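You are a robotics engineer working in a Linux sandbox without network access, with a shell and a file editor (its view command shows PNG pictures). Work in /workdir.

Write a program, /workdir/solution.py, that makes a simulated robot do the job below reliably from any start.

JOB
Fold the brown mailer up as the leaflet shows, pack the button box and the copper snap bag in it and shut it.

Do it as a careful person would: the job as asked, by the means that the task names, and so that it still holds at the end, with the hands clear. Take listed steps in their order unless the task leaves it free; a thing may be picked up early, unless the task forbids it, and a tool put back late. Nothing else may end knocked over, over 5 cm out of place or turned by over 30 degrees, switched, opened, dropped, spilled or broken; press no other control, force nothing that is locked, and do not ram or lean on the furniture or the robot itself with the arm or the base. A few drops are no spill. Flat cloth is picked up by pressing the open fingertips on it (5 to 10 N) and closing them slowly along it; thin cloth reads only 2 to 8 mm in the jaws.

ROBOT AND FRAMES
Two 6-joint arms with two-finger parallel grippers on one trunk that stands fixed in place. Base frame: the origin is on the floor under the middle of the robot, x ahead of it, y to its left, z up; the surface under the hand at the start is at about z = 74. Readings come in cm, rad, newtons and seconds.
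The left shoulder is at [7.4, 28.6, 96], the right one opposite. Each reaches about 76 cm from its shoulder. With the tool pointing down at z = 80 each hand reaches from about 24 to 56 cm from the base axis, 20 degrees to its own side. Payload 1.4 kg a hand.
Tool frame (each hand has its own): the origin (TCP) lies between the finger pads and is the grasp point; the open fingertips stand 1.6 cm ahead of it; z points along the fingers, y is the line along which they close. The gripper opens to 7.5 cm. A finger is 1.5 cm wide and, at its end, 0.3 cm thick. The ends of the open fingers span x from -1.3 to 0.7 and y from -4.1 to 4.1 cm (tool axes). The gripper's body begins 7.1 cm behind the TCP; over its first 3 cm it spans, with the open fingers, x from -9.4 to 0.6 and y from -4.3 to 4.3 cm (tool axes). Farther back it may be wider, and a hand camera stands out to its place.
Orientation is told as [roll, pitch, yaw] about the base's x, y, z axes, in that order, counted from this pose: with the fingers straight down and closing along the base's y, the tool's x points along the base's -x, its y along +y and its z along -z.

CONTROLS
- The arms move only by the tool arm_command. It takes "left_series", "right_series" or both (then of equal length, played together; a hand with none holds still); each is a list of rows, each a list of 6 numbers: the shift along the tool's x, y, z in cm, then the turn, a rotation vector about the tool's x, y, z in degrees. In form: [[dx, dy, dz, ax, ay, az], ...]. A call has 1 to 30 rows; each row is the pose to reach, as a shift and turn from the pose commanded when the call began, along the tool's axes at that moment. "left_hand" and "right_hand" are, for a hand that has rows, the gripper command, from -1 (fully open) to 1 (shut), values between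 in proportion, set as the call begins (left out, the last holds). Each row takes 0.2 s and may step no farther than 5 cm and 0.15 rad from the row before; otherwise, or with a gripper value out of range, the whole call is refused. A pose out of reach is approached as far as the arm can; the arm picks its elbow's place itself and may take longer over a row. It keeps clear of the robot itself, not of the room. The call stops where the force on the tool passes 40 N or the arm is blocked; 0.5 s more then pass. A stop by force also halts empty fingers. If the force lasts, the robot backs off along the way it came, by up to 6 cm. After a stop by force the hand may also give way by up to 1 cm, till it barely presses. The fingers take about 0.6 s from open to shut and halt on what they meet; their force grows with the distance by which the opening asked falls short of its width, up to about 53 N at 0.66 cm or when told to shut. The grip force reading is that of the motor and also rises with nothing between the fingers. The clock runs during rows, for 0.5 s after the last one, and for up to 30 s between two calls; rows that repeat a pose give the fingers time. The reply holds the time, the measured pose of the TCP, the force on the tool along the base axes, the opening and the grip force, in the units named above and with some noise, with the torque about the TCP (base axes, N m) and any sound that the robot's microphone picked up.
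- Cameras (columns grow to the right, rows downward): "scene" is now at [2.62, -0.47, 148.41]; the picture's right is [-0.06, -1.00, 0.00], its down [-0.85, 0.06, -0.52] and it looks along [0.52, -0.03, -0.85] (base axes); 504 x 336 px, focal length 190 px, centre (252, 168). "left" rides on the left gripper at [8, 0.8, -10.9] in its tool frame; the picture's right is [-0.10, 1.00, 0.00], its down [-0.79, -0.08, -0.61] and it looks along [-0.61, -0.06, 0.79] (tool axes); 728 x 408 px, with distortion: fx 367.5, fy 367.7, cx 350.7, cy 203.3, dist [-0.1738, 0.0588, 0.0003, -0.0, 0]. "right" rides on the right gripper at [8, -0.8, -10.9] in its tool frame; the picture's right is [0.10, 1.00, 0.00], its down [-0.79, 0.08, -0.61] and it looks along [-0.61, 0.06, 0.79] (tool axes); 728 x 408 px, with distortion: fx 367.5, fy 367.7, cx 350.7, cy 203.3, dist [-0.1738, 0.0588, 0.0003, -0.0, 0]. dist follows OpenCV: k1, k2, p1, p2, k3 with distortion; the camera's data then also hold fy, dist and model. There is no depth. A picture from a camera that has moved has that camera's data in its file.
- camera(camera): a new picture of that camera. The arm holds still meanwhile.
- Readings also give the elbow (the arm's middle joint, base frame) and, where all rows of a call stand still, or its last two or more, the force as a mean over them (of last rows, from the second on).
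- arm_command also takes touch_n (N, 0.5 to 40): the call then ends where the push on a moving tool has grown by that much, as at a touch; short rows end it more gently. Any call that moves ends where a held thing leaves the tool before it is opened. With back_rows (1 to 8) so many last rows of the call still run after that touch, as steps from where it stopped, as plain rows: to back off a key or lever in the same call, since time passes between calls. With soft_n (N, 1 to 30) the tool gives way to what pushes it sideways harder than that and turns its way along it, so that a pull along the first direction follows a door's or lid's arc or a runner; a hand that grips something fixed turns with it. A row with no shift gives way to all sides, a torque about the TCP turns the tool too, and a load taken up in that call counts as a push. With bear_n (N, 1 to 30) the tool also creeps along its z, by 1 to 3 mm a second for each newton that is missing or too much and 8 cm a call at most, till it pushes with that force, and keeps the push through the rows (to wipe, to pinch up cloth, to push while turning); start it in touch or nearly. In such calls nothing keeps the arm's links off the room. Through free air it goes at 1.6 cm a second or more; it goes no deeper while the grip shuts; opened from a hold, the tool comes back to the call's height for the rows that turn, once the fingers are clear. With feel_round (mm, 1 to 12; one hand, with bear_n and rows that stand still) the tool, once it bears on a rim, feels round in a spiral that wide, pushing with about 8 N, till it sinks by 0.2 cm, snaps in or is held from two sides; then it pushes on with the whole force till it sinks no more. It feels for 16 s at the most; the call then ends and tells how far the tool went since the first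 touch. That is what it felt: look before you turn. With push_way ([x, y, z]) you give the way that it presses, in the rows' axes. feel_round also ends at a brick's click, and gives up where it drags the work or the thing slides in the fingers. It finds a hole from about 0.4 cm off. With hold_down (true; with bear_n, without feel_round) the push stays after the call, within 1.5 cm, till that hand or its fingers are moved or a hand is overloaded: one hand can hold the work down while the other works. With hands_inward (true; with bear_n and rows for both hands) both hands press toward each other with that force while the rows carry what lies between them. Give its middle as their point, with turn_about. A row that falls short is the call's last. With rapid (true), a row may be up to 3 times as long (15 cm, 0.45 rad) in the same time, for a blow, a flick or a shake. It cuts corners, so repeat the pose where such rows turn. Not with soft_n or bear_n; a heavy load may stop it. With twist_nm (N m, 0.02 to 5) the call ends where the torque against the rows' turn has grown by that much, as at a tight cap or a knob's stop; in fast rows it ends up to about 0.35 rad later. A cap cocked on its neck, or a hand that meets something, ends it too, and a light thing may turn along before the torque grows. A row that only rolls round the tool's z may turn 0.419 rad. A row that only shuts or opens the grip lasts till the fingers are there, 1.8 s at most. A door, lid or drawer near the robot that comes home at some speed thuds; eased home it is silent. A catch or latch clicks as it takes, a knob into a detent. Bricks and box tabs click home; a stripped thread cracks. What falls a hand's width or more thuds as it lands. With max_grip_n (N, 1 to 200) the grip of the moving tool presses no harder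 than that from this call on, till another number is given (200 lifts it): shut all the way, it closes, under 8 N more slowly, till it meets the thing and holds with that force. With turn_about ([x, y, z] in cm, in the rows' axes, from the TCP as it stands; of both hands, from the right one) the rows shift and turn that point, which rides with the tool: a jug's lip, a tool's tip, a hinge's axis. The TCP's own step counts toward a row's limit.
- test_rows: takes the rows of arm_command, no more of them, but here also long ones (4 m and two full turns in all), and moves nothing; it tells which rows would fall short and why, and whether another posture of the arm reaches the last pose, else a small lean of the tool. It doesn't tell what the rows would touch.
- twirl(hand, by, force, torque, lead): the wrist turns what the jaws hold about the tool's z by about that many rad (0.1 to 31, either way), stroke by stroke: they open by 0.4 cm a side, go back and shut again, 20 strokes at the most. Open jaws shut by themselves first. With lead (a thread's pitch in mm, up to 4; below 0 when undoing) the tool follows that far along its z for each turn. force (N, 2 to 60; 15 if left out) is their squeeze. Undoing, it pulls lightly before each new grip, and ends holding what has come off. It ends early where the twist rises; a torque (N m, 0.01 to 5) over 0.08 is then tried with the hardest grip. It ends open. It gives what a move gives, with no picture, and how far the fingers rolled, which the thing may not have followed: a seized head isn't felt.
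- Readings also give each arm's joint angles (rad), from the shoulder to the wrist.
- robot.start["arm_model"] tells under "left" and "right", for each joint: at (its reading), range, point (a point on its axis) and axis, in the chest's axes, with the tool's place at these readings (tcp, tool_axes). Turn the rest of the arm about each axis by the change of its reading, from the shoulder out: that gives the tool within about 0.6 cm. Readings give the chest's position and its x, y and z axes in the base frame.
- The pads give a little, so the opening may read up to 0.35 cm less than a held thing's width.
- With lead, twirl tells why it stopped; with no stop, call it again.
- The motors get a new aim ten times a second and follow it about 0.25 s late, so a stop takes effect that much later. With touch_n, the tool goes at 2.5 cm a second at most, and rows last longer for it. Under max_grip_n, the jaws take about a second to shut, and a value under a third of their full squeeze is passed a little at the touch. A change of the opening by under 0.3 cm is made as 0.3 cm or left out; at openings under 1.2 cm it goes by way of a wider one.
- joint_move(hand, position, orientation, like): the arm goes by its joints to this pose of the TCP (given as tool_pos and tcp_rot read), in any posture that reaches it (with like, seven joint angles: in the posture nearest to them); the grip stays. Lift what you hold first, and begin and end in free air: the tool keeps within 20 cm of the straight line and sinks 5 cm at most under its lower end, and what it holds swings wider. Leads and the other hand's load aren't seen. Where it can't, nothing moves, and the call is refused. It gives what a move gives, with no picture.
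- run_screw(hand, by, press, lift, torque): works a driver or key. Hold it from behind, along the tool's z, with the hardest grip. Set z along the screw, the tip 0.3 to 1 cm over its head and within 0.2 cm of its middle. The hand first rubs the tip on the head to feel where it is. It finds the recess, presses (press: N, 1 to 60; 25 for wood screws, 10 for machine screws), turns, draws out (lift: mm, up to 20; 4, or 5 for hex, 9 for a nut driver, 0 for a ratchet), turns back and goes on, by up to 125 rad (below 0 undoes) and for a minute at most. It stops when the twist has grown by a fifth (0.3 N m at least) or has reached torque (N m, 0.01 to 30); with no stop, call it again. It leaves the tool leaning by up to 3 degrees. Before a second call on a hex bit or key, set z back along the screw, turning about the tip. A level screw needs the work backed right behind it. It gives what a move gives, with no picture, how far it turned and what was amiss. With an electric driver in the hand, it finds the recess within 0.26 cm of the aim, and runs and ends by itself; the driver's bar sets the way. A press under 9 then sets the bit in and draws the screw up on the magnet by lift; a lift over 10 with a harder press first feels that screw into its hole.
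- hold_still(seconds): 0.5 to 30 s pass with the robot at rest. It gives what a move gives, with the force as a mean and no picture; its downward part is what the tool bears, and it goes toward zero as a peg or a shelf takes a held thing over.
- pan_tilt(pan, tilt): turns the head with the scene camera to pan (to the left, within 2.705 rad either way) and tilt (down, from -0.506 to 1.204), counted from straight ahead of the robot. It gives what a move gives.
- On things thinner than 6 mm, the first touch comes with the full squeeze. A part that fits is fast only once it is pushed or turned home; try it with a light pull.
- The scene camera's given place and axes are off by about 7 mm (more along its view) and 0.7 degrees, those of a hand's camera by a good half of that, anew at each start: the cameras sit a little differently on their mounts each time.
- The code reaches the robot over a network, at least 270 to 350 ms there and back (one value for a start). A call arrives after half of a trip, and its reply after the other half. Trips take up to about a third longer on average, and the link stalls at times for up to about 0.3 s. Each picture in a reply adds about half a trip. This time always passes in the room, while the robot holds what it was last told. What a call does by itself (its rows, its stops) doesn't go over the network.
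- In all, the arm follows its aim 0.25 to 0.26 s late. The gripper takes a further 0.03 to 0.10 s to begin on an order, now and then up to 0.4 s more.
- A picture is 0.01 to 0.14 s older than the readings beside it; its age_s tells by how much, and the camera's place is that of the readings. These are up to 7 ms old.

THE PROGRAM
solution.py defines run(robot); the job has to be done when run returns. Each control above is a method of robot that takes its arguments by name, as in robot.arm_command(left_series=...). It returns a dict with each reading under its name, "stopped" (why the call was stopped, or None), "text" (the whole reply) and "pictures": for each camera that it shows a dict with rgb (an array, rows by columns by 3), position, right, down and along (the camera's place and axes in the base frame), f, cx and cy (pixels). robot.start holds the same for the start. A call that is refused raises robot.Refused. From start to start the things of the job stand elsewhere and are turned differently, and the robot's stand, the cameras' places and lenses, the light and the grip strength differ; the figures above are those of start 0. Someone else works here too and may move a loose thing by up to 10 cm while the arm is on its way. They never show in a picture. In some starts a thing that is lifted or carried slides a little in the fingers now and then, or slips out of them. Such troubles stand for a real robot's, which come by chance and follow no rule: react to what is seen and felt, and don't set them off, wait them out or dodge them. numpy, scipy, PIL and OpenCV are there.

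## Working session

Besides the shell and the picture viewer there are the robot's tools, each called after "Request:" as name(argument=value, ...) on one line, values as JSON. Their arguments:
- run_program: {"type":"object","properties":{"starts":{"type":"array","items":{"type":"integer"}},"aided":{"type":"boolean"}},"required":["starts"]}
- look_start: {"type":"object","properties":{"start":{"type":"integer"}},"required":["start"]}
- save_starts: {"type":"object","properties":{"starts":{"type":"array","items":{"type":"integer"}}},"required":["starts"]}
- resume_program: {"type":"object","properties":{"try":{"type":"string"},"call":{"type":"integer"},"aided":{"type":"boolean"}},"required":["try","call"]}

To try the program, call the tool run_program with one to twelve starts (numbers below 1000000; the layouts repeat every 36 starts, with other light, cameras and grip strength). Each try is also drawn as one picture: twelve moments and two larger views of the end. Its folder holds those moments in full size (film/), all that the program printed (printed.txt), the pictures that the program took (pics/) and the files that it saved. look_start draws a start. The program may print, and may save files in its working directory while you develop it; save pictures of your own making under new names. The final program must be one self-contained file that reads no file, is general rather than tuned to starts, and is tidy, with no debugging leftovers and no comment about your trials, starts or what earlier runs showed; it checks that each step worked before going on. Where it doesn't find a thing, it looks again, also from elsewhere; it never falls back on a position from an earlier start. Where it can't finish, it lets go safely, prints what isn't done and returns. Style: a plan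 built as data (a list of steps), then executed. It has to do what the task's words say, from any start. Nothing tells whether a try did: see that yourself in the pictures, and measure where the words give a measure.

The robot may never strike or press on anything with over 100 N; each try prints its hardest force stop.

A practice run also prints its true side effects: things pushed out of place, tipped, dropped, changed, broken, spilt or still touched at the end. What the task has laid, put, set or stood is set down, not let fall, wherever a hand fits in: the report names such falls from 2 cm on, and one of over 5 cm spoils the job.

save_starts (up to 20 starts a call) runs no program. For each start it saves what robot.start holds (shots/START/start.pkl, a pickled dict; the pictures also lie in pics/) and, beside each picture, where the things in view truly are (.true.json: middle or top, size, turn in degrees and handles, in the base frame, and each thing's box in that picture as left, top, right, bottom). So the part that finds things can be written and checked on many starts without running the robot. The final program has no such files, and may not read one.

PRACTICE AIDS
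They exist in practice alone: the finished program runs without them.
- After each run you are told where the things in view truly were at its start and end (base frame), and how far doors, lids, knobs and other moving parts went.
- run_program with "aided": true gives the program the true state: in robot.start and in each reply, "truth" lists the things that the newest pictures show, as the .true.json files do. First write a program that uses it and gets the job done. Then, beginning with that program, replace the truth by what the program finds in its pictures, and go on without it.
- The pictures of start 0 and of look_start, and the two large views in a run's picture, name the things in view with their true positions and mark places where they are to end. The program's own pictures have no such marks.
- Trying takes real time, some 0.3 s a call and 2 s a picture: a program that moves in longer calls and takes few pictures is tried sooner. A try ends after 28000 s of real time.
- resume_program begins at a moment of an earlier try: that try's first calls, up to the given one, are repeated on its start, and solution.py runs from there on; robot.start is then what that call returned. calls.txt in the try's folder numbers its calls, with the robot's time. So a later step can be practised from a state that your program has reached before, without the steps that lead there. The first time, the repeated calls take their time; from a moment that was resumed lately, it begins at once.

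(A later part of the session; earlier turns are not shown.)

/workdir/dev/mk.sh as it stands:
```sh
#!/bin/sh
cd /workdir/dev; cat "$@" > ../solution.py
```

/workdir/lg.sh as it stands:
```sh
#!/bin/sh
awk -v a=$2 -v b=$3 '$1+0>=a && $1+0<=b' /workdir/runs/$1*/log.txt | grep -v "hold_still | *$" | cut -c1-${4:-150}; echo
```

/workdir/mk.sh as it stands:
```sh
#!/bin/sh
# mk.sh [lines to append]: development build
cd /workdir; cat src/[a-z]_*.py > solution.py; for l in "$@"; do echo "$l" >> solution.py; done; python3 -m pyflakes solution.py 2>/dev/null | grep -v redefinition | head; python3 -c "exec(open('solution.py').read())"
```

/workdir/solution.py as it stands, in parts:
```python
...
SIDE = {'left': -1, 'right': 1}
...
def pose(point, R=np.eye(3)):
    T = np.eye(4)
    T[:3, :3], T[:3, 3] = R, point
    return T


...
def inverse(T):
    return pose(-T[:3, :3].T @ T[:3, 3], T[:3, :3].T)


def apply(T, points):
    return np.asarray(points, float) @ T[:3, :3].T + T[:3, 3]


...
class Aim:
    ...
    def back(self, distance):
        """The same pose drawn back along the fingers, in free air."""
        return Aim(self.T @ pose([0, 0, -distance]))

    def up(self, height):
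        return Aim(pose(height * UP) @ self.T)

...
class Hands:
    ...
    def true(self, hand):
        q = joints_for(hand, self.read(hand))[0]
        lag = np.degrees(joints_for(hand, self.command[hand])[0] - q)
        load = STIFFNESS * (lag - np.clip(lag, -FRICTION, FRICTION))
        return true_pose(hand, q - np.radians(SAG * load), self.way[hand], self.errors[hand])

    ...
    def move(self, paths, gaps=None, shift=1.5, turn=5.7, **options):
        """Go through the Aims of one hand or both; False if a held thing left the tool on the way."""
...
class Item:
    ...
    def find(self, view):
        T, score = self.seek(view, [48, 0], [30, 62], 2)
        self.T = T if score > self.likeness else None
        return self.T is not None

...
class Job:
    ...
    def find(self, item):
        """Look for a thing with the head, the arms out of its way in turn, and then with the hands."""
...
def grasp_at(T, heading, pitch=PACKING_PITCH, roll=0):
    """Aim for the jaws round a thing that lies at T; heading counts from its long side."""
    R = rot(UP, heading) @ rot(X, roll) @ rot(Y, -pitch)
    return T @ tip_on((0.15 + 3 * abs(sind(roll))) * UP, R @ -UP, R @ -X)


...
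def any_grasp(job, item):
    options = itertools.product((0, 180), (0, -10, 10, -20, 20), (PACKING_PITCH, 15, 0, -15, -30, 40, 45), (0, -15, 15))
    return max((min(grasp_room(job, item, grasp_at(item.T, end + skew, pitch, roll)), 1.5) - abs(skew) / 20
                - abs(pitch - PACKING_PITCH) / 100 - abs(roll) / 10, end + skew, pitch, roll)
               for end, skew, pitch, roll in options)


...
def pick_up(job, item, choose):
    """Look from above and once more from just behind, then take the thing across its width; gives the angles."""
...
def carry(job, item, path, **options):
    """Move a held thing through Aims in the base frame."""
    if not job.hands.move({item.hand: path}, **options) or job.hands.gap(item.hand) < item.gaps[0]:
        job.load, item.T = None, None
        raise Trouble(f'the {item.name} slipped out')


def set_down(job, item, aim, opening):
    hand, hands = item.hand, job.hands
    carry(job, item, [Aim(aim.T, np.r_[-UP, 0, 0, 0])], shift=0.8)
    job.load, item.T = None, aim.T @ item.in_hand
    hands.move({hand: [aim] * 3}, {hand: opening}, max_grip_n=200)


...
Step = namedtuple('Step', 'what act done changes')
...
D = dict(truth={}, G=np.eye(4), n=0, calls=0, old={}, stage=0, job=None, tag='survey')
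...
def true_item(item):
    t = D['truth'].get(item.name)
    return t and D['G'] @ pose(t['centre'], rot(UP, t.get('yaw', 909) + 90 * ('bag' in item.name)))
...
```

```bash
cd /workdir; ./lg.sh 100_start78 75 86 170; ./lg.sh 100_start78 116 146 170;  ./lg.sh 100_start79 86 92 170; ./lg.sh 100_start79 116 128 170; grep -h "^\(390\|400\|401\) " runs/100_start78/calls.txt | cut -c1-300
```

```text
79 163 r10 -3.3,-8.3,3.7 e-0.3,-0.2,0.0 g7.5 F2 |  
80 166 r8 -3.4,-8.1,0.1 e-0.4,-0.1,-0.1 g7.5 F20 |  
81 167 r9 -3.3,-8.0,0.2 e-0.3,-0.4,0.0 g6.5 F1 | Lou=1 M=36.9,-6.2,8.0 stopped in row 4 (right hand): the force on the tool passed 
82 170 l8 -2.2,25.1,26.7 e0.1,0.0,0.6 g0.0 F2 r8 -3.5,-8.1,0.1 e-0.5,-0.5,-0.1 g6.2 F21 | Lou=0 
83 172 r10 -3.5,-7.3,2.5 e-0.5,-0.6,0.1 g5.6 F15 | fr=54 M=36.9,-6.1,8.0 
84 174 r3 -3.2,-7.9,3.0 e-0.2,-0.8,0.2 g7.5 F2 | fr=24 
85 177 r8 -3.1,-8.1,6.8 e-0.1,-0.0,-0.2 g7.5 F7 | M=36.9,-6.0,8.0 
86 180 l10 -2.2,25.2,26.7 e0.1,0.0,0.6 g0.0 F3 r10 -6.7,-11.7,26.4 e0.1,0.0,0.2 g7.5 F0 |  

116 273 r15 2.4,-4.3,3.4 e-0.3,-0.1,-0.4 g0.2 F2 | ba=85 M=39.8,-3.5,-37.0 
117 274 r1 3.8,-5.4,3.3 e-0.2,-0.3,-0.3 g0.2 F3 | M=39.8,-3.4,-37.0 
118 276 r2 3.8,-5.4,3.3 e-0.2,-0.3,-0.3 g3.0 F2 | fr=89 
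119 277 r3 4.0,-5.0,10.4 e-0.0,0.1,-0.2 g3.0 F5 |  
120 282 l19 -19.8,11.7,26.6 e0.2,-0.1,0.4 g0.0 F2 r19 3.2,-17.2,26.0 e0.0,0.1,-0.2 g3.0 F3 |  
121 284 l2 -19.8,11.7,26.6 e0.2,-0.1,0.5 g0.0 F1 r2 3.1,-17.3,26.0 e-0.0,0.0,-0.2 g0.0 F2 |  
126 294 r22 -4.1,-4.9,9.2 e-0.1,0.2,-0.4 g3.0 F1 |  
127 296 r4 -4.1,-5.1,3.1 e-0.1,0.0,-0.5 g3.0 F2 |  
128 297 r3 -4.1,-5.1,3.1 e-0.1,0.0,-0.5 g0.2 F2 | fr=90 Lfrea=-9 M=39.7,-3.4,-37.0 
129 300 r12 -5.5,2.1,3.4 e0.1,0.1,-0.4 g0.2 F9 | fr=88 ba=84 Lfrea=-8 M=42.5,-1.1,-75.0 
130 302 r1 -3.9,-5.1,3.1 e0.1,0.0,-0.5 g0.2 F4 | fr=89 ba=83 M=42.4,-1.2,-75.0 
131 303 r2 -3.9,-5.2,3.1 e0.1,-0.0,-0.5 g3.0 F5 | li=0 Lfrea=-10 
132 304 r3 -4.1,-4.9,4.7 e-0.1,0.2,-5.9 g3.0 F2 |   row 2 (row 2: the arm would meet the other arm; short by 2.3 cm
133 308 l14 -21.3,-5.9,26.7 e0.2,0.1,0.6 g0.0 F1 r14 14.4,-14.5,21.2 e-0.1,0.4,-5.0 g3.0 F2 |  
134 310 joint_move |  
135 311 l2 -21.3,-5.9,26.7 e0.2,0.1,0.6 g0.0 F1 r2 14.7,-14.9,26.1 e0.1,0.0,-0.1 g0.0 F4 |  
140 320 l13 3.5,-5.5,9.5 e-0.5,-0.3,-0.1 g3.0 F12 |  
141 322 l4 4.0,-5.3,3.6 e0.0,-0.2,-0.0 g3.0 F5 |  
142 323 l3 3.9,-5.4,3.3 e-0.1,-0.3,-0.3 g0.2 F5 | fr=90 M=42.3,-1.2,-75.0 
143 328 l16 1.6,-4.7,3.7 e-0.2,-0.1,-0.1 g0.2 F11 | fr=89 ba=81 M=43.5,0.1,-89.0 
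144 328 l1 3.8,-5.3,3.7 e-0.2,-0.2,0.1 g0.2 F1 | M=43.6,0.1,-89.0 
145 330 l2 3.8,-5.3,3.7 e-0.2,-0.2,0.1 g3.0 F2 |  
146 331 l3 3.8,-5.1,10.7 e-0.2,0.1,0.1 g3.0 F3 |  

86 188 l9 2.8,-2.3,3.3 e0.5,-0.4,-0.4 g0.0 F7 | fr=133 
87 190 l3 2.9,-1.8,3.0 e0.6,-0.0,-0.2 g0.0 F13 | fr=141 Lfrea=-12 Rfrea=-12 
88 195 r20 0.2,26.1,0.2 e0.2,1.7,-0.4 g0.0 F2 | fr=135 tu=16 Lfrea=-2 Rfrea=-2 M=38.1,7.2,-168.0 stopped in row 20 (right hand): the force on the tool passed
89 196 l4 2.9,-1.8,2.6 e0.6,-0.1,-0.7 g0.0 F12 r4 -0.0,24.9,0.4 e-0.0,0.5,-0.2 g0.0 F8 | fr=139 ba=1 li=2 tu=19 Lfrea=-4 Rfrea=-4 
90 203 r28 0.4,-0.6,16.7 e0.4,-0.2,0.3 g0.0 F5 | fr=140 ba=103 li=10 tu=20 Lfrea=-8 Rfrea=-8 
91 208 hold_still | ba=104 li=8 
92 211 r14 0.2,22.1,4.8 e0.2,0.1,-0.2 g0.0 F6 | fr=141 ba=54 li=1 tu=17 Lfrea=-9 Rfrea=-9 

117 283 l10 4.2,-5.1,8.6 e0.2,0.1,-1.0 g3.0 F8 |  
118 285 l4 3.9,-5.4,2.4 e-0.1,-0.2,-1.2 g3.0 F1 |  
119 287 l3 3.8,-5.4,2.4 e-0.2,-0.2,-1.2 g0.2 F2 | fr=91 ba=82 Rou=0 Rfrea=-10 M=41.2,2.6,-109.0 
120 291 l16 6.5,-1.1,2.7 e-0.6,0.1,-1.1 g0.2 F11 | fr=88 ba=81 M=43.4,0.7,-89.0 
121 292 l1 3.5,-5.0,2.4 e-0.5,0.3,-1.2 g0.2 F6 | fr=90 
122 294 l2 3.3,-5.0,2.1 e-0.7,0.3,-1.5 g3.0 F7 | fr=88 
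123 295 l3 4.1,-4.5,8.4 e0.1,0.8,-2.2 g3.0 F9 |   row 3 (row 3: joint 4 at its end (1 is at the shoulder); short by 0.5 cm
124 299 l14 -18.1,-12.0,25.2 e0.5,-0.0,-0.9 g3.0 F6 r14 18.5,-12.3,26.1 e-0.1,-0.4,-0.1 g0.0 F1 |  
125 300 joint_move |  
126 301 l2 -18.7,-12.0,25.9 e-0.1,-0.0,-0.2 g0.0 F4 r2 18.5,-12.4,26.1 e-0.1,-0.4,-0.1 g0.0 F1 |  

390 894.5 s hold_still
400 913.8 s arm_command
401 919.1 s hold_still
```

```bash
cd /workdir; grep -l "held thing" runs/*/log.txt | tr '\n' ' '; echo; grep -h "held thing" runs/09[5-9]*/log.txt runs/100*/log.txt | cut -c1-220 | head; grep -h "slipped\|not in the jaws" runs/*/steps.txt | head; for s in 78 79 80 81 82 83 85 86 96 97 106 107; do echo "$s: $(grep seek runs/100_start$s/log.txt | awk '{n=NF; printf "%s/%s/%s ", $(n-5), $(n-1), $n}')"; done
```

```text
runs/048_start31/log.txt runs/056_start31/log.txt runs/061_start31/log.txt runs/073_start31/log.txt runs/086_start12/log.txt runs/086_start3/log.txt runs/088_start7/log.txt runs/094_start39/log.txt runs/094_start41/log.txt runs/097_start39/log.txt runs/097_start70/log.txt runs/098_start39/log.txt runs/099_start52/log.txt runs/099_start73/log.txt runs/100_start106/log.txt runs/100_start107/log.txt runs/100_start82/log.txt runs/100_start83/log.txt runs/100_start85/log.txt 
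273 634 r2 7.2,0.1,4.0 e-1.2,0.9,1.0 g2.8 F1 | li=3 Rto=83 Rin=82 stopped in row 2 (right hand): the held thing left the tool;
203 456 r2 8.2,-0.2,4.0 e-0.3,0.6,0.9 g2.8 F1 | Rto=98 Rin=61 stopped in row 2 (right hand): the held thing left the tool;
214 496 r2 8.1,-0.2,4.1 e-0.3,0.6,1.0 g2.7 F1 | li=1 Rin=60 stopped in row 2 (right hand): the held thing left the tool;
387 905 r10 1.7,-2.7,8.6 e-0.3,1.1,2.3 g3.9 F1 | tu=104 M=43.3,-0.3,-91.0 box=43.0,-2.7,75.2,0.0 bag=43.0,3.5,75.4,-81.0 stopped in row 5 (right hand): the held thing left the tool;
398 929 r10 1.8,-3.1,8.3 e-0.2,0.8,2.0 g3.9 F1 | li=74 tu=102 M=43.9,-0.0,-90.0 box=43.9,-2.5,75.2,180.0 bag=43.3,3.8,75.2,-80.0 stopped in row 7 (right hand): the held thing left the tool;
396 928 r10 1.7,-3.3,7.0 e-0.3,0.6,0.7 g3.9 F2 | fr=89 li=86 tu=94 Rto=89 M=40.7,-0.4,-93.0 box=40.1,-2.8,75.2,-2.0 bag=40.7,4.1,75.4,-81.0 stopped in row 9 (right hand): the held thing left the tool;
377 879 r10 1.6,-3.4,6.9 e-0.4,0.5,0.6 g3.9 F3 | fr=89 li=87 tu=93 M=42.1,0.2,-93.0 box=41.5,-2.3,75.2,-2.0 bag=42.3,4.3,75.4,-81.0 stopped in row 10 (right hand): the held thing left the tool
366 846 r4 3.0,-5.1,8.1 e1.0,-1.2,-4.0 g3.9 F3 | M=42.0,-1.0,-94.0 box=41.6,-3.6,75.2,-3.0 bag=41.8,3.3,75.3,-81.0 stopped in row 3 (right hand): the held thing left the tool;
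375 849 r10 1.8,-2.7,8.2 e-0.2,1.2,1.9 g3.9 F1 | fr=89 li=72 tu=103 M=42.7,0.2,-90.0 box=42.5,-2.0,75.2,-180.0 stopped in row 4 (right hand): the held thing left the tool;
376 864 r10 2.0,-2.7,8.3 e-0.0,1.2,2.0 g3.9 F0 | li=72 tu=103 M=42.8,0.6,-94.0 box=43.0,-2.0,75.2,-4.0 bag=43.2,4.5,75.3,-82.0 stopped in row 4 (right hand): the held thing left the tool;
[33] move copper snap bag o:   the copper snap bag is not in the jaws
[46] move copper snap bag o:   the copper snap bag is not in the jaws
[56] move copper snap bag o:   the copper snap bag is not in the jaws
[66] move copper snap bag o:   the copper snap bag is not in the jaws
[320] lay copper snap bag re:   the copper snap bag is not in the jaws
[334] pack copper snap bag:  moved -0.0,-0.0,0.0 the copper snap bag is not in the jaws
[348] pack copper snap bag:  moved -0.0,-0.0,0.0 the copper snap bag is not in the jaws
[362] pack copper snap bag:  moved -0.0,-0.0,0.0 the copper snap bag is not in the jaws
[376] pack copper snap bag:  moved -0.0,-0.0,0.0 the copper snap bag is not in the jaws
[249] pack button box:  moved -0.0,-0.0,-0.0 the button box is not in the jaws
78: 0.85/1.0,0.4/-2 0.87/0.2,0.1/1 0.81/0.3,0.3/0 0.69/0.3,0.5/0 0.82/-0.4,-0.1/-1 0.85/-0.4,-0.1/1 0.77/0.2,0.4/-89 0.64/0.7,0.4/-87 
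79: 0.89/0.4,1.0/1 0.86/-1.0,0.9/-4 0.86/0.5,-0.2/1 0.84/0.6,-0.7/-1 0.87/0.4,-0.1/-0 0.85/0.4,-0.1/-0 0.85/-0.2,0.2/-0 0.81/-0.3,0.2/-0 
80: 0.87/0.0,-0.2/0 0.81/-0.5,-1.3/-11 0.83/0.5,-0.1/0 0.78/0.5,-0.3/0 0.78/-0.2,-0.0/-1 0.82/-0.5,0.1/-1 0.83/0.6,-0.3/-1 0.86/0.4,-0.3/-1 0.77/0.1,0.2/96 0.66/-0.1,0.2/100 
81: 0.87/-1.3,-0.6/-3 0.82/-1.3,-1.1/0 0.89/-0.0,0.0/-0 0.84/-0.4,-0.1/-2 0.80/0.0,0.1/-2 0.73/0.0,-0.0/-0 0.84/0.2,0.0/-1 0.23/0.6,3.2/-29 0.56/-0.0,0.5/8 0.83/0.3,-0.1/-5 0.88/0.1,0.0/-1 0.81/-0.2,0.2/-1 0.79/-0.0,0.1/-78 0.68/-0.0,-0.0/-76 
82: 0.87/-0.2,0.0/1 0.70/-0.3,0.4/-5 0.81/0.2,0.2/-1 0.77/-0.1,0.2/-1 0.86/-0.2,-0.3/-1 0.86/-0.2,-0.1/-1 0.80/0.3,-0.1/-84 0.66/0.3,-0.1/-84 
83: 0.88/-0.4,-0.7/0 0.87/-0.2,-1.3/1 0.85/-0.3,-0.3/-1 0.86/-0.4,-0.1/-2 0.79/0.1,0.2/3 0.71/0.1,0.2/3 0.79/0.1,-0.4/1 0.82/-0.4,-0.2/-3 0.69/0.1,0.1/-86 0.69/-0.0,0.1/-90 
85: 0.86/-0.6,0.2/0 0.77/-0.5,-0.3/-5 0.79/-0.3,0.4/-1 0.82/-0.2,0.9/-1 0.84/0.3,-0.1/1 0.81/0.5,-0.1/-1 0.89/0.0,-0.3/-1 0.83/0.2,-0.1/-1 0.69/-0.6,0.5/-94 0.62/-0.8,0.4/-94 
86: 0.89/-0.2,0.6/-4 0.83/0.2,0.3/-5 0.85/0.1,-0.1/-2 0.81/0.3,-0.4/-2 0.80/0.5,0.3/-1 0.65/0.4,0.3/1 0.77/0.2,-0.0/-1 0.80/0.2,-0.0/-1 0.73/0.4,0.5/102 0.59/0.6,0.5/98 
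96: 0.89/-0.3,-0.1/-1 0.81/-0.3,-0.9/0 0.87/0.1,-0.2/-1 0.88/0.1,-0.6/-1 0.80/0.1,0.2/2 0.77/0.1,0.2/0 0.74/0.5,0.0/79 0.70/0.7,0.0/79 
97: 0.90/0.7,0.0/-1 0.89/-0.2,0.2/0 0.85/0.1,-0.1/-1 0.84/0.2,-0.2/1 0.86/0.2,-0.3/1 0.34/-4.0,-0.3/-5 0.53/-2.0,-0.3/1 0.90/0.5,-0.0/-3 0.87/-0.0,-0.2/1 0.85/-0.2,-0.2/1 0.85/-0.3,0.1/2 0.77/-0.3,0.1/-0 
106: 0.88/-0.1,1.0/-3 0.87/-1.1,0.8/-7 0.81/-0.0,-0.1/-1 0.82/-0.2,0.1/-3 0.83/0.0,-0.2/-2 0.78/0.2,-0.2/-2 0.82/0.1,-0.1/-1 0.59/0.2,0.1/1 
107: 0.87/-0.2,1.2/-2 0.76/-0.7,0.8/-1 0.80/-0.2,0.2/1 0.82/-0.5,0.3/1 0.85/0.4,-0.1/-2 0.87/0.3,0.3/-2 0.79/-0.5,0.1/-77 0.68/-0.3,0.1/-73 
```

```bash
cd /workdir; ./lg.sh 100_start82 360 376 200; cat > dev/slip.py <<'E'

def test_carry(job, item):
    if item.T is None: job.find(item)
    angles = pick_up(job, item, lambda: any_grasp(job, item)); g = grasp_at(item.T, *angles); hand = item.hand
    def rel():
        return apply(inverse(job.hands.true(hand)), true_item(item)[:3, 3])
    base = rel(); out = []
    for aim in (g.up(2.5), g.up(10), pose([-3, 8 * SIDE[hand], 0]) @ g.up(12), g.up(12), g.up(1)):
        try: carry(job, item, [aim], shift=1.5)
        finally: out.append(f'{np.linalg.norm(rel() - base):.1f}'); D['slip'] = D.get('slip', '') + ' ' + out[-1]
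    set_down(job, item, g, 7.5); job.hands.move({hand: [g.back(7)]}, shift=2); item.moved = True; D['slip'] += ' |'
def make_plan(job):
    return [[Step('carry ' + item.name, lambda item=item: test_carry(job, item), lambda item=item: item.moved, None)] for item in job.items]
_run2 = run
def run(robot):
    _run2(robot); print(D.get('slip'))
E
./mk.sh "USE_TRUTH = 'x'" "$(cat dev/slip.py)"; tail -5 solution.py
```

```text
360 826 r3 1.9,4.0,18.7 e-0.1,0.0,0.3 g4.6 F7 | tu=69 
361 828 r6 1.9,3.5,14.6 e-0.1,0.4,-0.1 g4.6 F10 | li=5 tu=119 Lwi=96 
362 829 r2 2.0,2.2,13.9 e0.0,-0.4,-0.4 g3.6 F9 | ba=91 li=10 tu=122 Lto=90 M=43.2,-0.4,-93.0 box=42.8,-2.9,75.2,-3.0 bag=42.9,3.7,75.4,-81.0 
363 833 r13 1.6,-1.8,8.4 e-0.4,0.8,1.2 g4.0 F7 | li=60 tu=127 M=43.3,-0.3,-93.0 box=42.9,-2.8,75.2,-3.0 bag=43.0,3.8,75.4,-81.0 
364 836 r10 1.5,-3.3,7.0 e-0.5,0.5,0.7 g4.0 F14 | fr=89 li=86 tu=93 M=42.9,-0.3,-94.0 box=42.4,-2.9,75.2,-3.0 bag=42.7,3.9,75.3,-81.0 
366 846 r4 3.0,-5.1,8.1 e1.0,-1.2,-4.0 g3.9 F3 | M=42.0,-1.0,-94.0 box=41.6,-3.6,75.2,-3.0 bag=41.8,3.3,75.3,-81.0 stopped in row 3 (right hand): the held thing left the tool;
367 847 r3 2.1,-3.9,12.0 e0.1,-0.1,-0.0 g3.9 F4 |  
368 852 l19 -18.1,-12.3,13.7 e0.1,-0.2,-0.3 g0.0 F2 r19 18.4,-10.2,13.8 e-0.0,-0.1,-0.2 g3.9 F2 |  
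369 854 l2 -18.1,-12.3,13.7 e0.1,-0.2,-0.3 g0.0 F3 r2 18.5,-10.2,13.7 e0.0,-0.2,-0.3 g0.0 F2 |  
374 864 r15 0.1,-3.1,11.4 e0.1,-0.1,-0.2 g0.0 F9 |  
375 866 r5 0.3,-3.3,6.5 e0.3,-0.3,-0.1 g0.0 F1 | li=91 tu=88 Rin=91 M=41.8,-1.2,-93.0 box=41.4,-3.8,75.2,-2.0 bag=41.6,3.1,75.2,-81.0 stopped in row 5 (right hand): the force on the tool passed 
376 868 l5 -18.7,-11.5,13.7 e0.0,-0.2,-0.3 g0.0 F1 r5 0.4,-3.3,6.4 e0.4,-0.3,-0.2 g0.0 F14 | li=92 

def make_plan(job):
    return [[Step('carry ' + item.name, lambda item=item: test_carry(job, item), lambda item=item: item.moved, None)] for item in job.items]
_run2 = run
def run(robot):
    _run2(robot); print(D.get('slip'))
```

Request:
run_program(starts=[123,125,126,127,128,129,131,134,135,136,137,138], aided=true)

```text
start 123: the program ran to its end; ended at 113 s after 55 calls; force stops 0; side effects: none; picture: runs/101_start123/film.png
truly, at the start (base frame, cm): brown mailer middle [44.5, -4.6, 74.1], turned -127.0 degrees; button box middle [55.4, -28.9, 74.9], turned -160.0 degrees; brown mailer inside top [44.8, -4.8, 74.3], turned -127.0 degrees; copper snap bag middle [55.5, 40.5, 74.9], turned 127.0 degrees; knurled mast rod middle [36.5, -51.0, 81.0], turned -90.0 degrees; plain mast rod middle [36.5, -56.5, 81.0], turned -90.0 degrees; brown mailer left front ear middle [44.4, 8.8, 74.1], turned to -0.0 degrees (shut 90.0, open 0.0); peg block middle [36.5, -56.0, 75.2], turned -90.0 degrees; teal thread cone middle [46.5, -49.2, 79.6], turned 120.0 degrees; black thumb nut middle [36.5, -61.5, 76.1], turned -90.0 degrees; brown mailer front wall middle [37.9, 0.3, 74.1], turned to 0.0 degrees (shut 90.0, open 0.0); orange thread cone middle [46.5, -58.5, 79.6], turned -20.0 degrees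; brown mailer left outer wall middle [51.6, 5.0, 74.1], turned to -0.0 degrees (shut 90.0, open 0.0); brown mailer left wall top middle [53.6, 7.7, 74.1], turned to -0.0 degrees (shut 90.0, open 0.0); brown mailer left inner wall middle [55.6, 10.3, 74.1], turned to -0.0 degrees (shut 90.0, open 0.0); brown mailer right front ear middle [31.6, -8.4, 74.1], turned to -0.0 degrees (shut 90.0, open 0.0)
truly, at the end (base frame, cm): brown mailer middle [44.5, -4.6, 74.1], turned -127.0 degrees; button box middle [55.0, -29.4, 74.9], turned -160.0 degrees; brown mailer inside top [44.8, -4.8, 74.3], turned -127.0 degrees; copper snap bag middle [54.9, 41.1, 75.1]; brown mailer right lid wing middle [51.5, -22.3, 74.1], turned to 0.0 degrees (shut 90.0, open 0.0); brown mailer right back ear middle [44.5, -18.0, 74.1], turned to 0.0 degrees (shut 90.0, open 0.0); brown mailer tuck flap middle [63.6, -18.9, 74.1], turned to -0.0 degrees (shut 90.0, open 0.0); purple thread cone middle [56.0, -49.2, 79.6], turned 50.0 degrees; teal thread cone middle [46.5, -49.2, 79.6], turned 120.0 degrees; brown mailer lid middle [57.5, -14.3, 74.1], turned to -0.0 degrees (shut 90.0, open 0.0); brown mailer right inner wall middle [33.3, -19.5, 74.1], turned to -0.0 degrees (shut 90.0, open 0.0); brown mailer right wall top middle [35.3, -16.8, 74.1], turned to -0.0 degrees (shut 90.0, open 0.0); brown mailer back wall middle [51.1, -9.5, 74.1], turned to -0.0 degrees (shut 90.0, open 0.0); brown mailer right outer wall middle [37.3, -14.1, 74.1], turned to -0.0 degrees (shut 90.0, open 0.0); knurled mast rod middle [36.5, -51.0, 81.0], turned -90.0 degrees; yellow thread cone middle [56.0, -58.5, 79.6], turned -90.0 degrees
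truly, parts that move: brown mailer left front ear turns from 90 (shut) to 0 (open) degrees: -0 at the start, -0 to -0 on the way, -0 at the end; brown mailer front wall turns from 90 (shut) to 0 (open) degrees: 0 at the start, 0 to 0 on the way, 0 at the end; brown mailer left outer wall turns from 90 (shut) to 0 (open) degrees: -0 at the start, -0 to -0 on the way, -0 at the end; brown mailer left wall top turns from 90 (shut) to 0 (open) degrees: -0 at the start, -0 to -0 on the way, -0 at the end; brown mailer left inner wall turns from 90 (shut) to 0 (open) degrees: -0 at the start, -0 to -0 on the way, -0 at the end; brown mailer right front ear turns from 90 (shut) to 0 (open) degrees: -0 at the start, -0 to -0 on the way, -0 at the end; brown mailer right inner wall turns from 90 (shut) to 0 (open) degrees: -0 at the start, -0 to -0 on the way, -0 at the end; brown mailer right wall top turns from 90 (shut) to 0 (open) degrees: -0 at the start, -0 to -0 on the way, -0 at the end
[25] edge 29 far 73 M 44.0,-4.5,-126.5 G -0.5,0.1,0.5
The mailer is folded, packed and shut.
last: [55] carry copper snap bag:    t=113
 0.1 0.1 0.2 0.1 0.1 | 0.1 0.1 0.3 0.3 0.2 |

start 125: the program ran to its end; ended at 113 s after 55 calls; force stops 0; side effects: none; picture: runs/101_start125/film.png
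truly, at the start (base frame, cm): brown mailer middle [46.8, -6.1, 74.1], turned -4.0 degrees; button box middle [37.2, -24.9, 74.9], turned -89.0 degrees; brown mailer inside top [46.8, -5.7, 74.3], turned -4.0 degrees; copper snap bag middle [39.3, 34.9, 74.9], turned -146.0 degrees; brown mailer left lid wing middle [37.9, 10.7, 74.1], turned to 0.0 degrees (shut 90.0, open 0.0); knurled mast rod middle [31.5, -56.0, 81.0], turned -90.0 degrees; brown mailer left back ear middle [36.6, 2.6, 74.1], turned to 0.0 degrees (shut 90.0, open 0.0); plain mast rod middle [31.5, -61.5, 81.0], turned -90.0 degrees; brown mailer lid middle [47.8, 10.1, 74.1], turned to -0.0 degrees (shut 90.0, open 0.0); brown mailer tuck flap middle [48.3, 17.7, 74.1], turned to -0.0 degrees (shut 90.0, open 0.0); teal thread cone middle [41.5, -54.2, 79.6], turned 120.0 degrees; brown mailer left inner wall middle [28.2, -4.9, 74.1], turned to -0.0 degrees (shut 90.0, open 0.0); brown mailer left wall top middle [31.5, -5.1, 74.1], turned to -0.0 degrees (shut 90.0, open 0.0); brown mailer left outer wall middle [34.9, -5.3, 74.1], turned to -0.0 degrees (shut 90.0, open 0.0); brown mailer back wall middle [47.3, 2.1, 74.1], turned to -0.0 degrees (shut 90.0, open 0.0); peg block middle [31.5, -61.0, 75.2], turned -90.0 degrees
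truly, at the end (base frame, cm): brown mailer middle [46.8, -6.1, 74.1], turned -4.0 degrees; button box middle [36.7, -25.1, 74.9], turned -88.0 degrees; brown mailer inside top [46.8, -5.7, 74.3], turned -4.0 degrees; copper snap bag middle [39.1, 34.8, 75.1]; brown mailer left front ear middle [35.5, -13.5, 74.1], turned to -0.0 degrees (shut 90.0, open 0.0); brown mailer front wall middle [46.2, -14.3, 74.1], turned to 0.0 degrees (shut 90.0, open 0.0); brown mailer tuck flap middle [48.3, 17.7, 74.1], turned to -0.0 degrees (shut 90.0, open 0.0); teal thread cone middle [41.5, -54.2, 79.6], turned 120.0 degrees; brown mailer right front ear middle [56.9, -14.9, 74.1], turned to -0.0 degrees (shut 90.0, open 0.0); brown mailer left outer wall middle [34.9, -5.3, 74.1], turned to -0.0 degrees (shut 90.0, open 0.0); brown mailer left wall top middle [31.5, -5.1, 74.1], turned to -0.0 degrees (shut 90.0, open 0.0); knurled mast rod middle [31.5, -56.0, 81.0], turned -90.0 degrees; brown mailer left inner wall middle [28.2, -4.9, 74.1], turned to -0.0 degrees (shut 90.0, open 0.0); purple thread cone middle [51.0, -54.2, 79.6], turned 50.0 degrees; brown mailer left lid wing middle [37.9, 10.7, 74.1], turned to 0.0 degrees (shut 90.0, open 0.0); brown mailer lid middle [47.8, 10.1, 74.1], turned to -0.0 degrees (shut 90.0, open 0.0)
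truly, parts that move: brown mailer left lid wing turns from 90 (shut) to 0 (open) degrees: 0 at the start, 0 to 0 on the way, 0 at the end; brown mailer left back ear turns from 90 (shut) to 0 (open) degrees: 0 at the start, 0 to 0 on the way, 0 at the end; brown mailer lid turns from 90 (shut) to 0 (open) degrees: -0 at the start, -0 to -0 on the way, -0 at the end; brown mailer tuck flap turns from 90 (shut) to 0 (open) degrees: -0 at the start, -0 to -0 on the way, -0 at the end; brown mailer left inner wall turns from 90 (shut) to 0 (open) degrees: -0 at the start, -0 to -0 on the way, -0 at the end; brown mailer left wall top turns from 90 (shut) to 0 (open) degrees: -0 at the start, -0 to -0 on the way, -0 at the end; brown mailer left outer wall turns from 90 (shut) to 0 (open) degrees: -0 at the start, -0 to -0 on the way, -0 at the end; brown mailer back wall turns from 90 (shut) to 0 (open) degrees: -0 at the start, -0 to -0 on the way, -0 at the end
[25] edge 24 far 71 M 46.9,-6.2,-3.7 G 0.1,-0.1,0.3
The mailer is folded, packed and shut.
last: [55] carry copper snap bag:    t=113
 0.1 0.1 0.1 0.1 0.1 | 0.1 0.1 0.1 0.1 0.1 |

start 126: the program ran to its end; ended at 108 s after 55 calls; force stops 0; side effects: none; picture: runs/101_start126/film.png
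truly, at the start (base frame, cm): brown mailer middle [39.7, 2.0, 74.1], turned -77.0 degrees; button box middle [44.3, -26.6, 74.9], turned 164.0 degrees; brown mailer inside top [40.1, 2.0, 74.3], turned -77.0 degrees; copper snap bag middle [31.0, 39.5, 74.9], turned -73.0 degrees; knurled mast rod middle [31.5, -46.0, 81.0], turned -90.0 degrees; plain mast rod middle [31.5, -51.5, 81.0], turned -90.0 degrees; teal thread cone middle [41.5, -44.2, 79.6], turned 120.0 degrees; peg block middle [31.5, -51.0, 75.2], turned -90.0 degrees; black thumb nut middle [31.5, -56.5, 76.1], turned -90.0 degrees; orange thread cone middle [41.5, -53.5, 79.6], turned -20.0 degrees; brown mailer left inner wall middle [35.5, 20.0, 74.1], turned to -0.0 degrees (shut 90.0, open 0.0); brown mailer left wall top middle [36.2, 16.8, 74.1], turned to -0.0 degrees (shut 90.0, open 0.0); brown mailer left outer wall middle [37.0, 13.5, 74.1], turned to -0.0 degrees (shut 90.0, open 0.0); brown mailer left front ear middle [29.4, 10.6, 74.1], turned to -0.0 degrees (shut 90.0, open 0.0); brown mailer left back ear middle [45.1, 14.3, 74.1], turned to 0.0 degrees (shut 90.0, open 0.0); purple thread cone middle [51.0, -44.2, 79.6], turned 50.0 degrees
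truly, at the end (base frame, cm): brown mailer middle [39.7, 2.0, 74.1], turned -77.0 degrees; button box middle [44.1, -26.6, 74.9], turned 164.0 degrees; brown mailer inside top [40.1, 2.0, 74.3], turned -77.0 degrees; copper snap bag middle [30.6, 39.9, 75.0]; brown mailer right inner wall middle [43.9, -16.1, 74.1], turned to -0.0 degrees (shut 90.0, open 0.0); brown mailer right wall top middle [43.2, -12.9, 74.1], turned to -0.0 degrees (shut 90.0, open 0.0); brown mailer right outer wall middle [42.4, -9.6, 74.1], turned to -0.0 degrees (shut 90.0, open 0.0); brown mailer right front ear middle [34.3, -10.3, 74.1], turned to -0.0 degrees (shut 90.0, open 0.0); teal thread cone middle [41.5, -44.2, 79.6], turned 120.0 degrees; brown mailer left inner wall middle [35.5, 20.0, 74.1], turned to -0.0 degrees (shut 90.0, open 0.0); brown mailer right back ear middle [50.0, -6.7, 74.1], turned to 0.0 degrees (shut 90.0, open 0.0); purple thread cone middle [51.0, -44.2, 79.6], turned 50.0 degrees; knurled mast rod middle [31.5, -46.0, 81.0], turned -90.0 degrees; brown mailer left wall top middle [36.2, 16.8, 74.1], turned to -0.0 degrees (shut 90.0, open 0.0); brown mailer front wall middle [31.7, 0.1, 74.1], turned to 0.0 degrees (shut 90.0, open 0.0); plain mast rod middle [31.5, -51.5, 81.0], turned -90.0 degrees
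truly, parts that move: brown mailer left inner wall turns from 90 (shut) to 0 (open) degrees: -0 at the start, -0 to -0 on the way, -0 at the end; brown mailer left wall top turns from 90 (shut) to 0 (open) degrees: -0 at the start, -0 to -0 on the way, -0 at the end; brown mailer left outer wall turns from 90 (shut) to 0 (open) degrees: -0 at the start, -0 to -0 on the way, -0 at the end; brown mailer left front ear turns from 90 (shut) to 0 (open) degrees: -0 at the start, -0 to -0 on the way, -0 at the end; brown mailer left back ear turns from 90 (shut) to 0 (open) degrees: 0 at the start, 0 to 0 on the way, 0 at the end; brown mailer right front ear turns from 90 (shut) to 0 (open) degrees: -0 at the start, -0 to -0 on the way, -0 at the end; brown mailer right inner wall turns from 90 (shut) to 0 (open) degrees: -0 at the start, -0 to -0 on the way, -0 at the end; brown mailer right wall top turns from 90 (shut) to 0 (open) degrees: -0 at the start, -0 to -0 on the way, -0 at the end
[25] edge 24 far 71 M 39.8,2.0,-76.8 G 0.1,-0.0,0.2
The mailer is folded, packed and shut.
last: [55] carry copper snap bag:    t=107
 0.1 0.1 0.1 0.0 0.1 | 0.1 0.2 0.1 0.1 0.1 |

start 127: the program ran to its end; ended at 115 s after 55 calls; force stops 0; side effects: none; picture: runs/101_start127/film.png
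truly, at the start (base frame, cm): brown mailer middle [40.4, 11.5, 74.1], turned 138.0 degrees; button box middle [49.1, -15.8, 74.9], turned -52.0 degrees; brown mailer inside top [40.1, 11.2, 74.3], turned 138.0 degrees; copper snap bag middle [24.9, 51.3, 74.9], turned -169.0 degrees; knurled mast rod middle [26.5, -46.0, 81.0], turned -90.0 degrees; teal thread cone middle [36.5, -44.2, 79.6], turned 120.0 degrees; plain mast rod middle [26.5, -51.5, 81.0], turned -90.0 degrees; brown mailer right front ear middle [37.8, 24.7, 74.1], turned to -0.0 degrees (shut 90.0, open 0.0); orange thread cone middle [36.5, -53.5, 79.6], turned -20.0 degrees; brown mailer right wall top middle [29.1, 21.8, 74.1], turned to -0.0 degrees (shut 90.0, open 0.0); brown mailer right inner wall middle [26.6, 24.0, 74.1], turned to -0.0 degrees (shut 90.0, open 0.0); purple thread cone middle [46.0, -44.2, 79.6], turned 50.0 degrees; brown mailer right outer wall middle [31.6, 19.5, 74.1], turned to -0.0 degrees (shut 90.0, open 0.0); peg block middle [26.5, -51.0, 75.2], turned -90.0 degrees; black thumb nut middle [26.5, -56.5, 76.1], turned -90.0 degrees; yellow thread cone middle [46.0, -53.5, 79.6], turned -90.0 degrees
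truly, at the end (base frame, cm): brown mailer middle [40.4, 11.5, 74.1], turned 138.0 degrees; button box middle [49.2, -16.1, 74.9], turned -53.0 degrees; brown mailer inside top [40.1, 11.2, 74.3], turned 138.0 degrees; copper snap bag middle [24.6, 51.0, 74.9]; brown mailer left lid wing middle [36.9, -7.2, 74.1], turned to 0.0 degrees (shut 90.0, open 0.0); brown mailer left back ear middle [43.0, -1.7, 74.1], turned to 0.0 degrees (shut 90.0, open 0.0); brown mailer left inner wall middle [54.2, -0.9, 74.1], turned to -0.0 degrees (shut 90.0, open 0.0); brown mailer left outer wall middle [49.2, 3.5, 74.1], turned to -0.0 degrees (shut 90.0, open 0.0); brown mailer lid middle [29.5, -0.5, 74.1], turned to -0.0 degrees (shut 90.0, open 0.0); brown mailer back wall middle [34.9, 5.4, 74.1], turned to -0.0 degrees (shut 90.0, open 0.0); brown mailer tuck flap middle [24.4, -6.2, 74.1], turned to -0.0 degrees (shut 90.0, open 0.0); brown mailer right inner wall middle [26.6, 24.0, 74.1], turned to -0.0 degrees (shut 90.0, open 0.0); brown mailer left front ear middle [53.8, 10.3, 74.1], turned to -0.0 degrees (shut 90.0, open 0.0); brown mailer right front ear middle [37.8, 24.7, 74.1], turned to -0.0 degrees (shut 90.0, open 0.0); brown mailer right wall top middle [29.1, 21.8, 74.1], turned to -0.0 degrees (shut 90.0, open 0.0); brown mailer right outer wall middle [31.6, 19.5, 74.1], turned to -0.0 degrees (shut 90.0, open 0.0)
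truly, parts that move: brown mailer right front ear turns from 90 (shut) to 0 (open) degrees: -0 at the start, -0 to -0 on the way, -0 at the end; brown mailer right wall top turns from 90 (shut) to 0 (open) degrees: -0 at the start, -0 to -0 on the way, -0 at the end; brown mailer right inner wall turns from 90 (shut) to 0 (open) degrees: -0 at the start, -0 to -0 on the way, -0 at the end; brown mailer right outer wall turns from 90 (shut) to 0 (open) degrees: -0 at the start, -0 to -0 on the way, -0 at the end; brown mailer tuck flap turns from 90 (shut) to 0 (open) degrees: -0 at the start, -0 to -0 on the way, -0 at the end; brown mailer left lid wing turns from 90 (shut) to 0 (open) degrees: 0 at the start, 0 to 0 on the way, 0 at the end; brown mailer lid turns from 90 (shut) to 0 (open) degrees: -0 at the start, -0 to -0 on the way, -0 at the end; brown mailer right back ear turns from 90 (shut) to 0 (open) degrees: 0 at the start, 0 to 0 on the way, 0 at the end
[25] edge 21 far 63 M 40.8,11.8,137.5 G 0.4,0.3,-0.5
The mailer is folded, packed and shut.
last: [55] carry copper snap bag:    t=114
 0.1 0.0 0.1 0.2 0.0 | 0.1 0.1 0.2 0.2 0.1 |

start 128: the program ran to its end; ended at 106 s after 55 calls; force stops 0; side effects: none; picture: runs/101_start128/film.png
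truly, at the start (base frame, cm): brown mailer middle [39.9, 10.8, 74.1], turned -115.0 degrees; button box middle [56.3, -13.6, 74.9], turned 53.0 degrees; brown mailer inside top [40.2, 10.6, 74.3], turned -115.0 degrees; copper snap bag middle [55.4, 37.3, 74.9], turned -118.0 degrees; knurled mast rod middle [36.5, -46.0, 81.0], turned -90.0 degrees; plain mast rod middle [36.5, -51.5, 81.0], turned -90.0 degrees; teal thread cone middle [46.5, -44.2, 79.6], turned 120.0 degrees; peg block middle [36.5, -51.0, 75.2], turned -90.0 degrees; black thumb nut middle [36.5, -56.5, 76.1], turned -90.0 degrees; orange thread cone middle [46.5, -53.5, 79.6], turned -20.0 degrees; purple thread cone middle [56.0, -44.2, 79.6], turned 50.0 degrees; yellow thread cone middle [56.0, -53.5, 79.6], turned -90.0 degrees; brown mailer right inner wall middle [31.9, -6.0, 74.1], turned to -0.0 degrees (shut 90.0, open 0.0); brown mailer left front ear middle [37.2, 24.0, 74.1], turned to -0.0 degrees (shut 90.0, open 0.0); brown mailer left inner wall middle [47.8, 27.6, 74.1], turned to -0.0 degrees (shut 90.0, open 0.0); bar rest middle [39.5, -78.0, 74.6], turned -90.0 degrees
truly, at the end (base frame, cm): brown mailer middle [39.9, 10.8, 74.1], turned -115.0 degrees; button box middle [56.0, -14.3, 74.9], turned 54.0 degrees; brown mailer inside top [40.2, 10.6, 74.3], turned -115.0 degrees; copper snap bag middle [55.2, 37.8, 75.1]; brown mailer left inner wall middle [47.8, 27.6, 74.1], turned to -0.0 degrees (shut 90.0, open 0.0); brown mailer right lid wing middle [50.3, -5.1, 74.1], turned to 0.0 degrees (shut 90.0, open 0.0); brown mailer left wall top middle [46.4, 24.6, 74.1], turned to -0.0 degrees (shut 90.0, open 0.0); brown mailer right back ear middle [42.5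, -2.4, 74.1], turned to 0.0 degrees (shut 90.0, open 0.0); brown mailer left outer wall middle [45.0, 21.6, 74.1], turned to -0.0 degrees (shut 90.0, open 0.0); brown mailer tuck flap middle [61.5, 0.5, 74.1], turned to -0.0 degrees (shut 90.0, open 0.0); brown mailer left front ear middle [37.2, 24.0, 74.1], turned to -0.0 degrees (shut 90.0, open 0.0); brown mailer lid middle [54.5, 3.8, 74.1], turned to -0.0 degrees (shut 90.0, open 0.0); brown mailer left back ear middle [51.7, 17.1, 74.1], turned to 0.0 degrees (shut 90.0, open 0.0); brown mailer right inner wall middle [31.9, -6.0, 74.1], turned to -0.0 degrees (shut 90.0, open 0.0); brown mailer right wall top middle [33.3, -3.0, 74.1], turned to -0.0 degrees (shut 90.0, open 0.0); brown mailer back wall middle [47.3, 7.3, 74.1], turned to -0.0 degrees (shut 90.0, open 0.0)
truly, parts that move: brown mailer right inner wall turns from 90 (shut) to 0 (open) degrees: -0 at the start, -0 to -0 on the way, -0 at the end; brown mailer left front ear turns from 90 (shut) to 0 (open) degrees: -0 at the start, -0 to -0 on the way, -0 at the end; brown mailer left inner wall turns from 90 (shut) to 0 (open) degrees: -0 at the start, -0 to -0 on the way, -0 at the end; brown mailer left wall top turns from 90 (shut) to 0 (open) degrees: -0 at the start, -0 to -0 on the way, -0 at the end; brown mailer left outer wall turns from 90 (shut) to 0 (open) degrees: -0 at the start, -0 to -0 on the way, -0 at the end; brown mailer front wall turns from 90 (shut) to 0 (open) degrees: 0 at the start, 0 to 0 on the way, 0 at the end; brown mailer right wall top turns from 90 (shut) to 0 (open) degrees: -0 at the start, -0 to -0 on the way, -0 at the end; brown mailer right outer wall turns from 90 (shut) to 0 (open) degrees: -0 at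 the start, -0 to -0 on the way, -0 at the end
[25] edge 29 far 70 M 40.0,11.2,-115.2 G 0.1,0.4,-0.2
The mailer is folded, packed and shut.
last: [55] carry copper snap bag:    t=106
 0.1 0.1 0.1 0.1 0.1 | 0.2 0.2 0.4 0.3 0.2 |

start 129: the program ran to its end; ended at 106 s after 55 calls; force stops 0; side effects: none; picture: runs/101_start129/film.png
truly, at the start (base frame, cm): brown mailer middle [36.0, 1.3, 74.1], turned -105.0 degrees; button box middle [47.9, -27.6, 74.9], turned 140.0 degrees; brown mailer inside top [36.4, 1.2, 74.3], turned -105.0 degrees; copper snap bag middle [57.6, 23.5, 74.9], turned 25.0 degrees; knurled mast rod middle [31.5, -56.0, 81.0], turned -90.0 degrees; plain mast rod middle [31.5, -61.5, 81.0], turned -90.0 degrees; teal thread cone middle [41.5, -54.2, 79.6], turned 120.0 degrees; peg block middle [31.5, -61.0, 75.2], turned -90.0 degrees; orange thread cone middle [41.5, -63.5, 79.6], turned -20.0 degrees; black thumb nut middle [31.5, -66.5, 76.1], turned -90.0 degrees; purple thread cone middle [51.0, -54.2, 79.6], turned 50.0 degrees; yellow thread cone middle [51.0, -63.5, 79.6], turned -90.0 degrees; brown mailer right inner wall middle [31.2, -16.7, 74.1], turned to -0.0 degrees (shut 90.0, open 0.0); brown mailer left inner wall middle [40.8, 19.3, 74.1], turned to -0.0 degrees (shut 90.0, open 0.0); brown mailer left front ear middle [31.0, 13.8, 74.1], turned to -0.0 degrees (shut 90.0, open 0.0); brown mailer left wall top middle [39.9, 16.1, 74.1], turned to -0.0 degrees (shut 90.0, open 0.0)
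truly, at the end (base frame, cm): brown mailer middle [36.0, 1.3, 74.1], turned -105.0 degrees; button box middle [47.5, -27.7, 74.9], turned 140.0 degrees; brown mailer inside top [36.4, 1.2, 74.3], turned -105.0 degrees; copper snap bag middle [57.0, 23.6, 75.0]; brown mailer right lid wing middle [49.1, -12.5, 74.1], turned to 0.0 degrees (shut 90.0, open 0.0); brown mailer right back ear middle [41.0, -11.2, 74.1], turned to 0.0 degrees (shut 90.0, open 0.0); brown mailer right inner wall middle [31.2, -16.7, 74.1], turned to -0.0 degrees (shut 90.0, open 0.0); brown mailer right wall top middle [32.1, -13.5, 74.1], turned to -0.0 degrees (shut 90.0, open 0.0); brown mailer left inner wall middle [40.8, 19.3, 74.1], turned to -0.0 degrees (shut 90.0, open 0.0); brown mailer right outer wall middle [32.9, -10.2, 74.1], turned to -0.0 degrees (shut 90.0, open 0.0); brown mailer left wall top middle [39.9, 16.1, 74.1], turned to -0.0 degrees (shut 90.0, open 0.0); brown mailer left back ear middle [46.5, 9.6, 74.1], turned to 0.0 degrees (shut 90.0, open 0.0); brown mailer left lid wing middle [54.2, 6.7, 74.1], turned to 0.0 degrees (shut 90.0, open 0.0); brown mailer left outer wall middle [39.0, 12.8, 74.1], turned to -0.0 degrees (shut 90.0, open 0.0); brown mailer lid middle [51.7, -2.9, 74.1], turned to -0.0 degrees (shut 90.0, open 0.0); brown mailer back wall middle [43.9, -0.8, 74.1], turned to -0.0 degrees (shut 90.0, open 0.0)
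truly, parts that move: brown mailer right inner wall turns from 90 (shut) to 0 (open) degrees: -0 at the start, -0 to -0 on the way, -0 at the end; brown mailer left inner wall turns from 90 (shut) to 0 (open) degrees: -0 at the start, -0 to -0 on the way, -0 at the end; brown mailer left front ear turns from 90 (shut) to 0 (open) degrees: -0 at the start, -0 to -0 on the way, -0 at the end; brown mailer left wall top turns from 90 (shut) to 0 (open) degrees: -0 at the start, -0 to -0 on the way, -0 at the end; brown mailer left outer wall turns from 90 (shut) to 0 (open) degrees: -0 at the start, -0 to -0 on the way, -0 at the end; brown mailer right wall top turns from 90 (shut) to 0 (open) degrees: -0 at the start, -0 to -0 on the way, -0 at the end; brown mailer right outer wall turns from 90 (shut) to 0 (open) degrees: -0 at the start, -0 to -0 on the way, -0 at the end; brown mailer right front ear turns from 90 (shut) to 0 (open) degrees: -0 at the start, -0 to -0 on the way, -0 at the end
[25] edge 23 far 67 M 35.8,1.2,-105.1 G -0.2,-0.1,-0.1
The mailer is folded, packed and shut.
last: [55] carry copper snap bag:    t=105
 0.1 0.1 0.1 0.2 0.1 | 0.0 0.0 0.1 0.2 0.0 |

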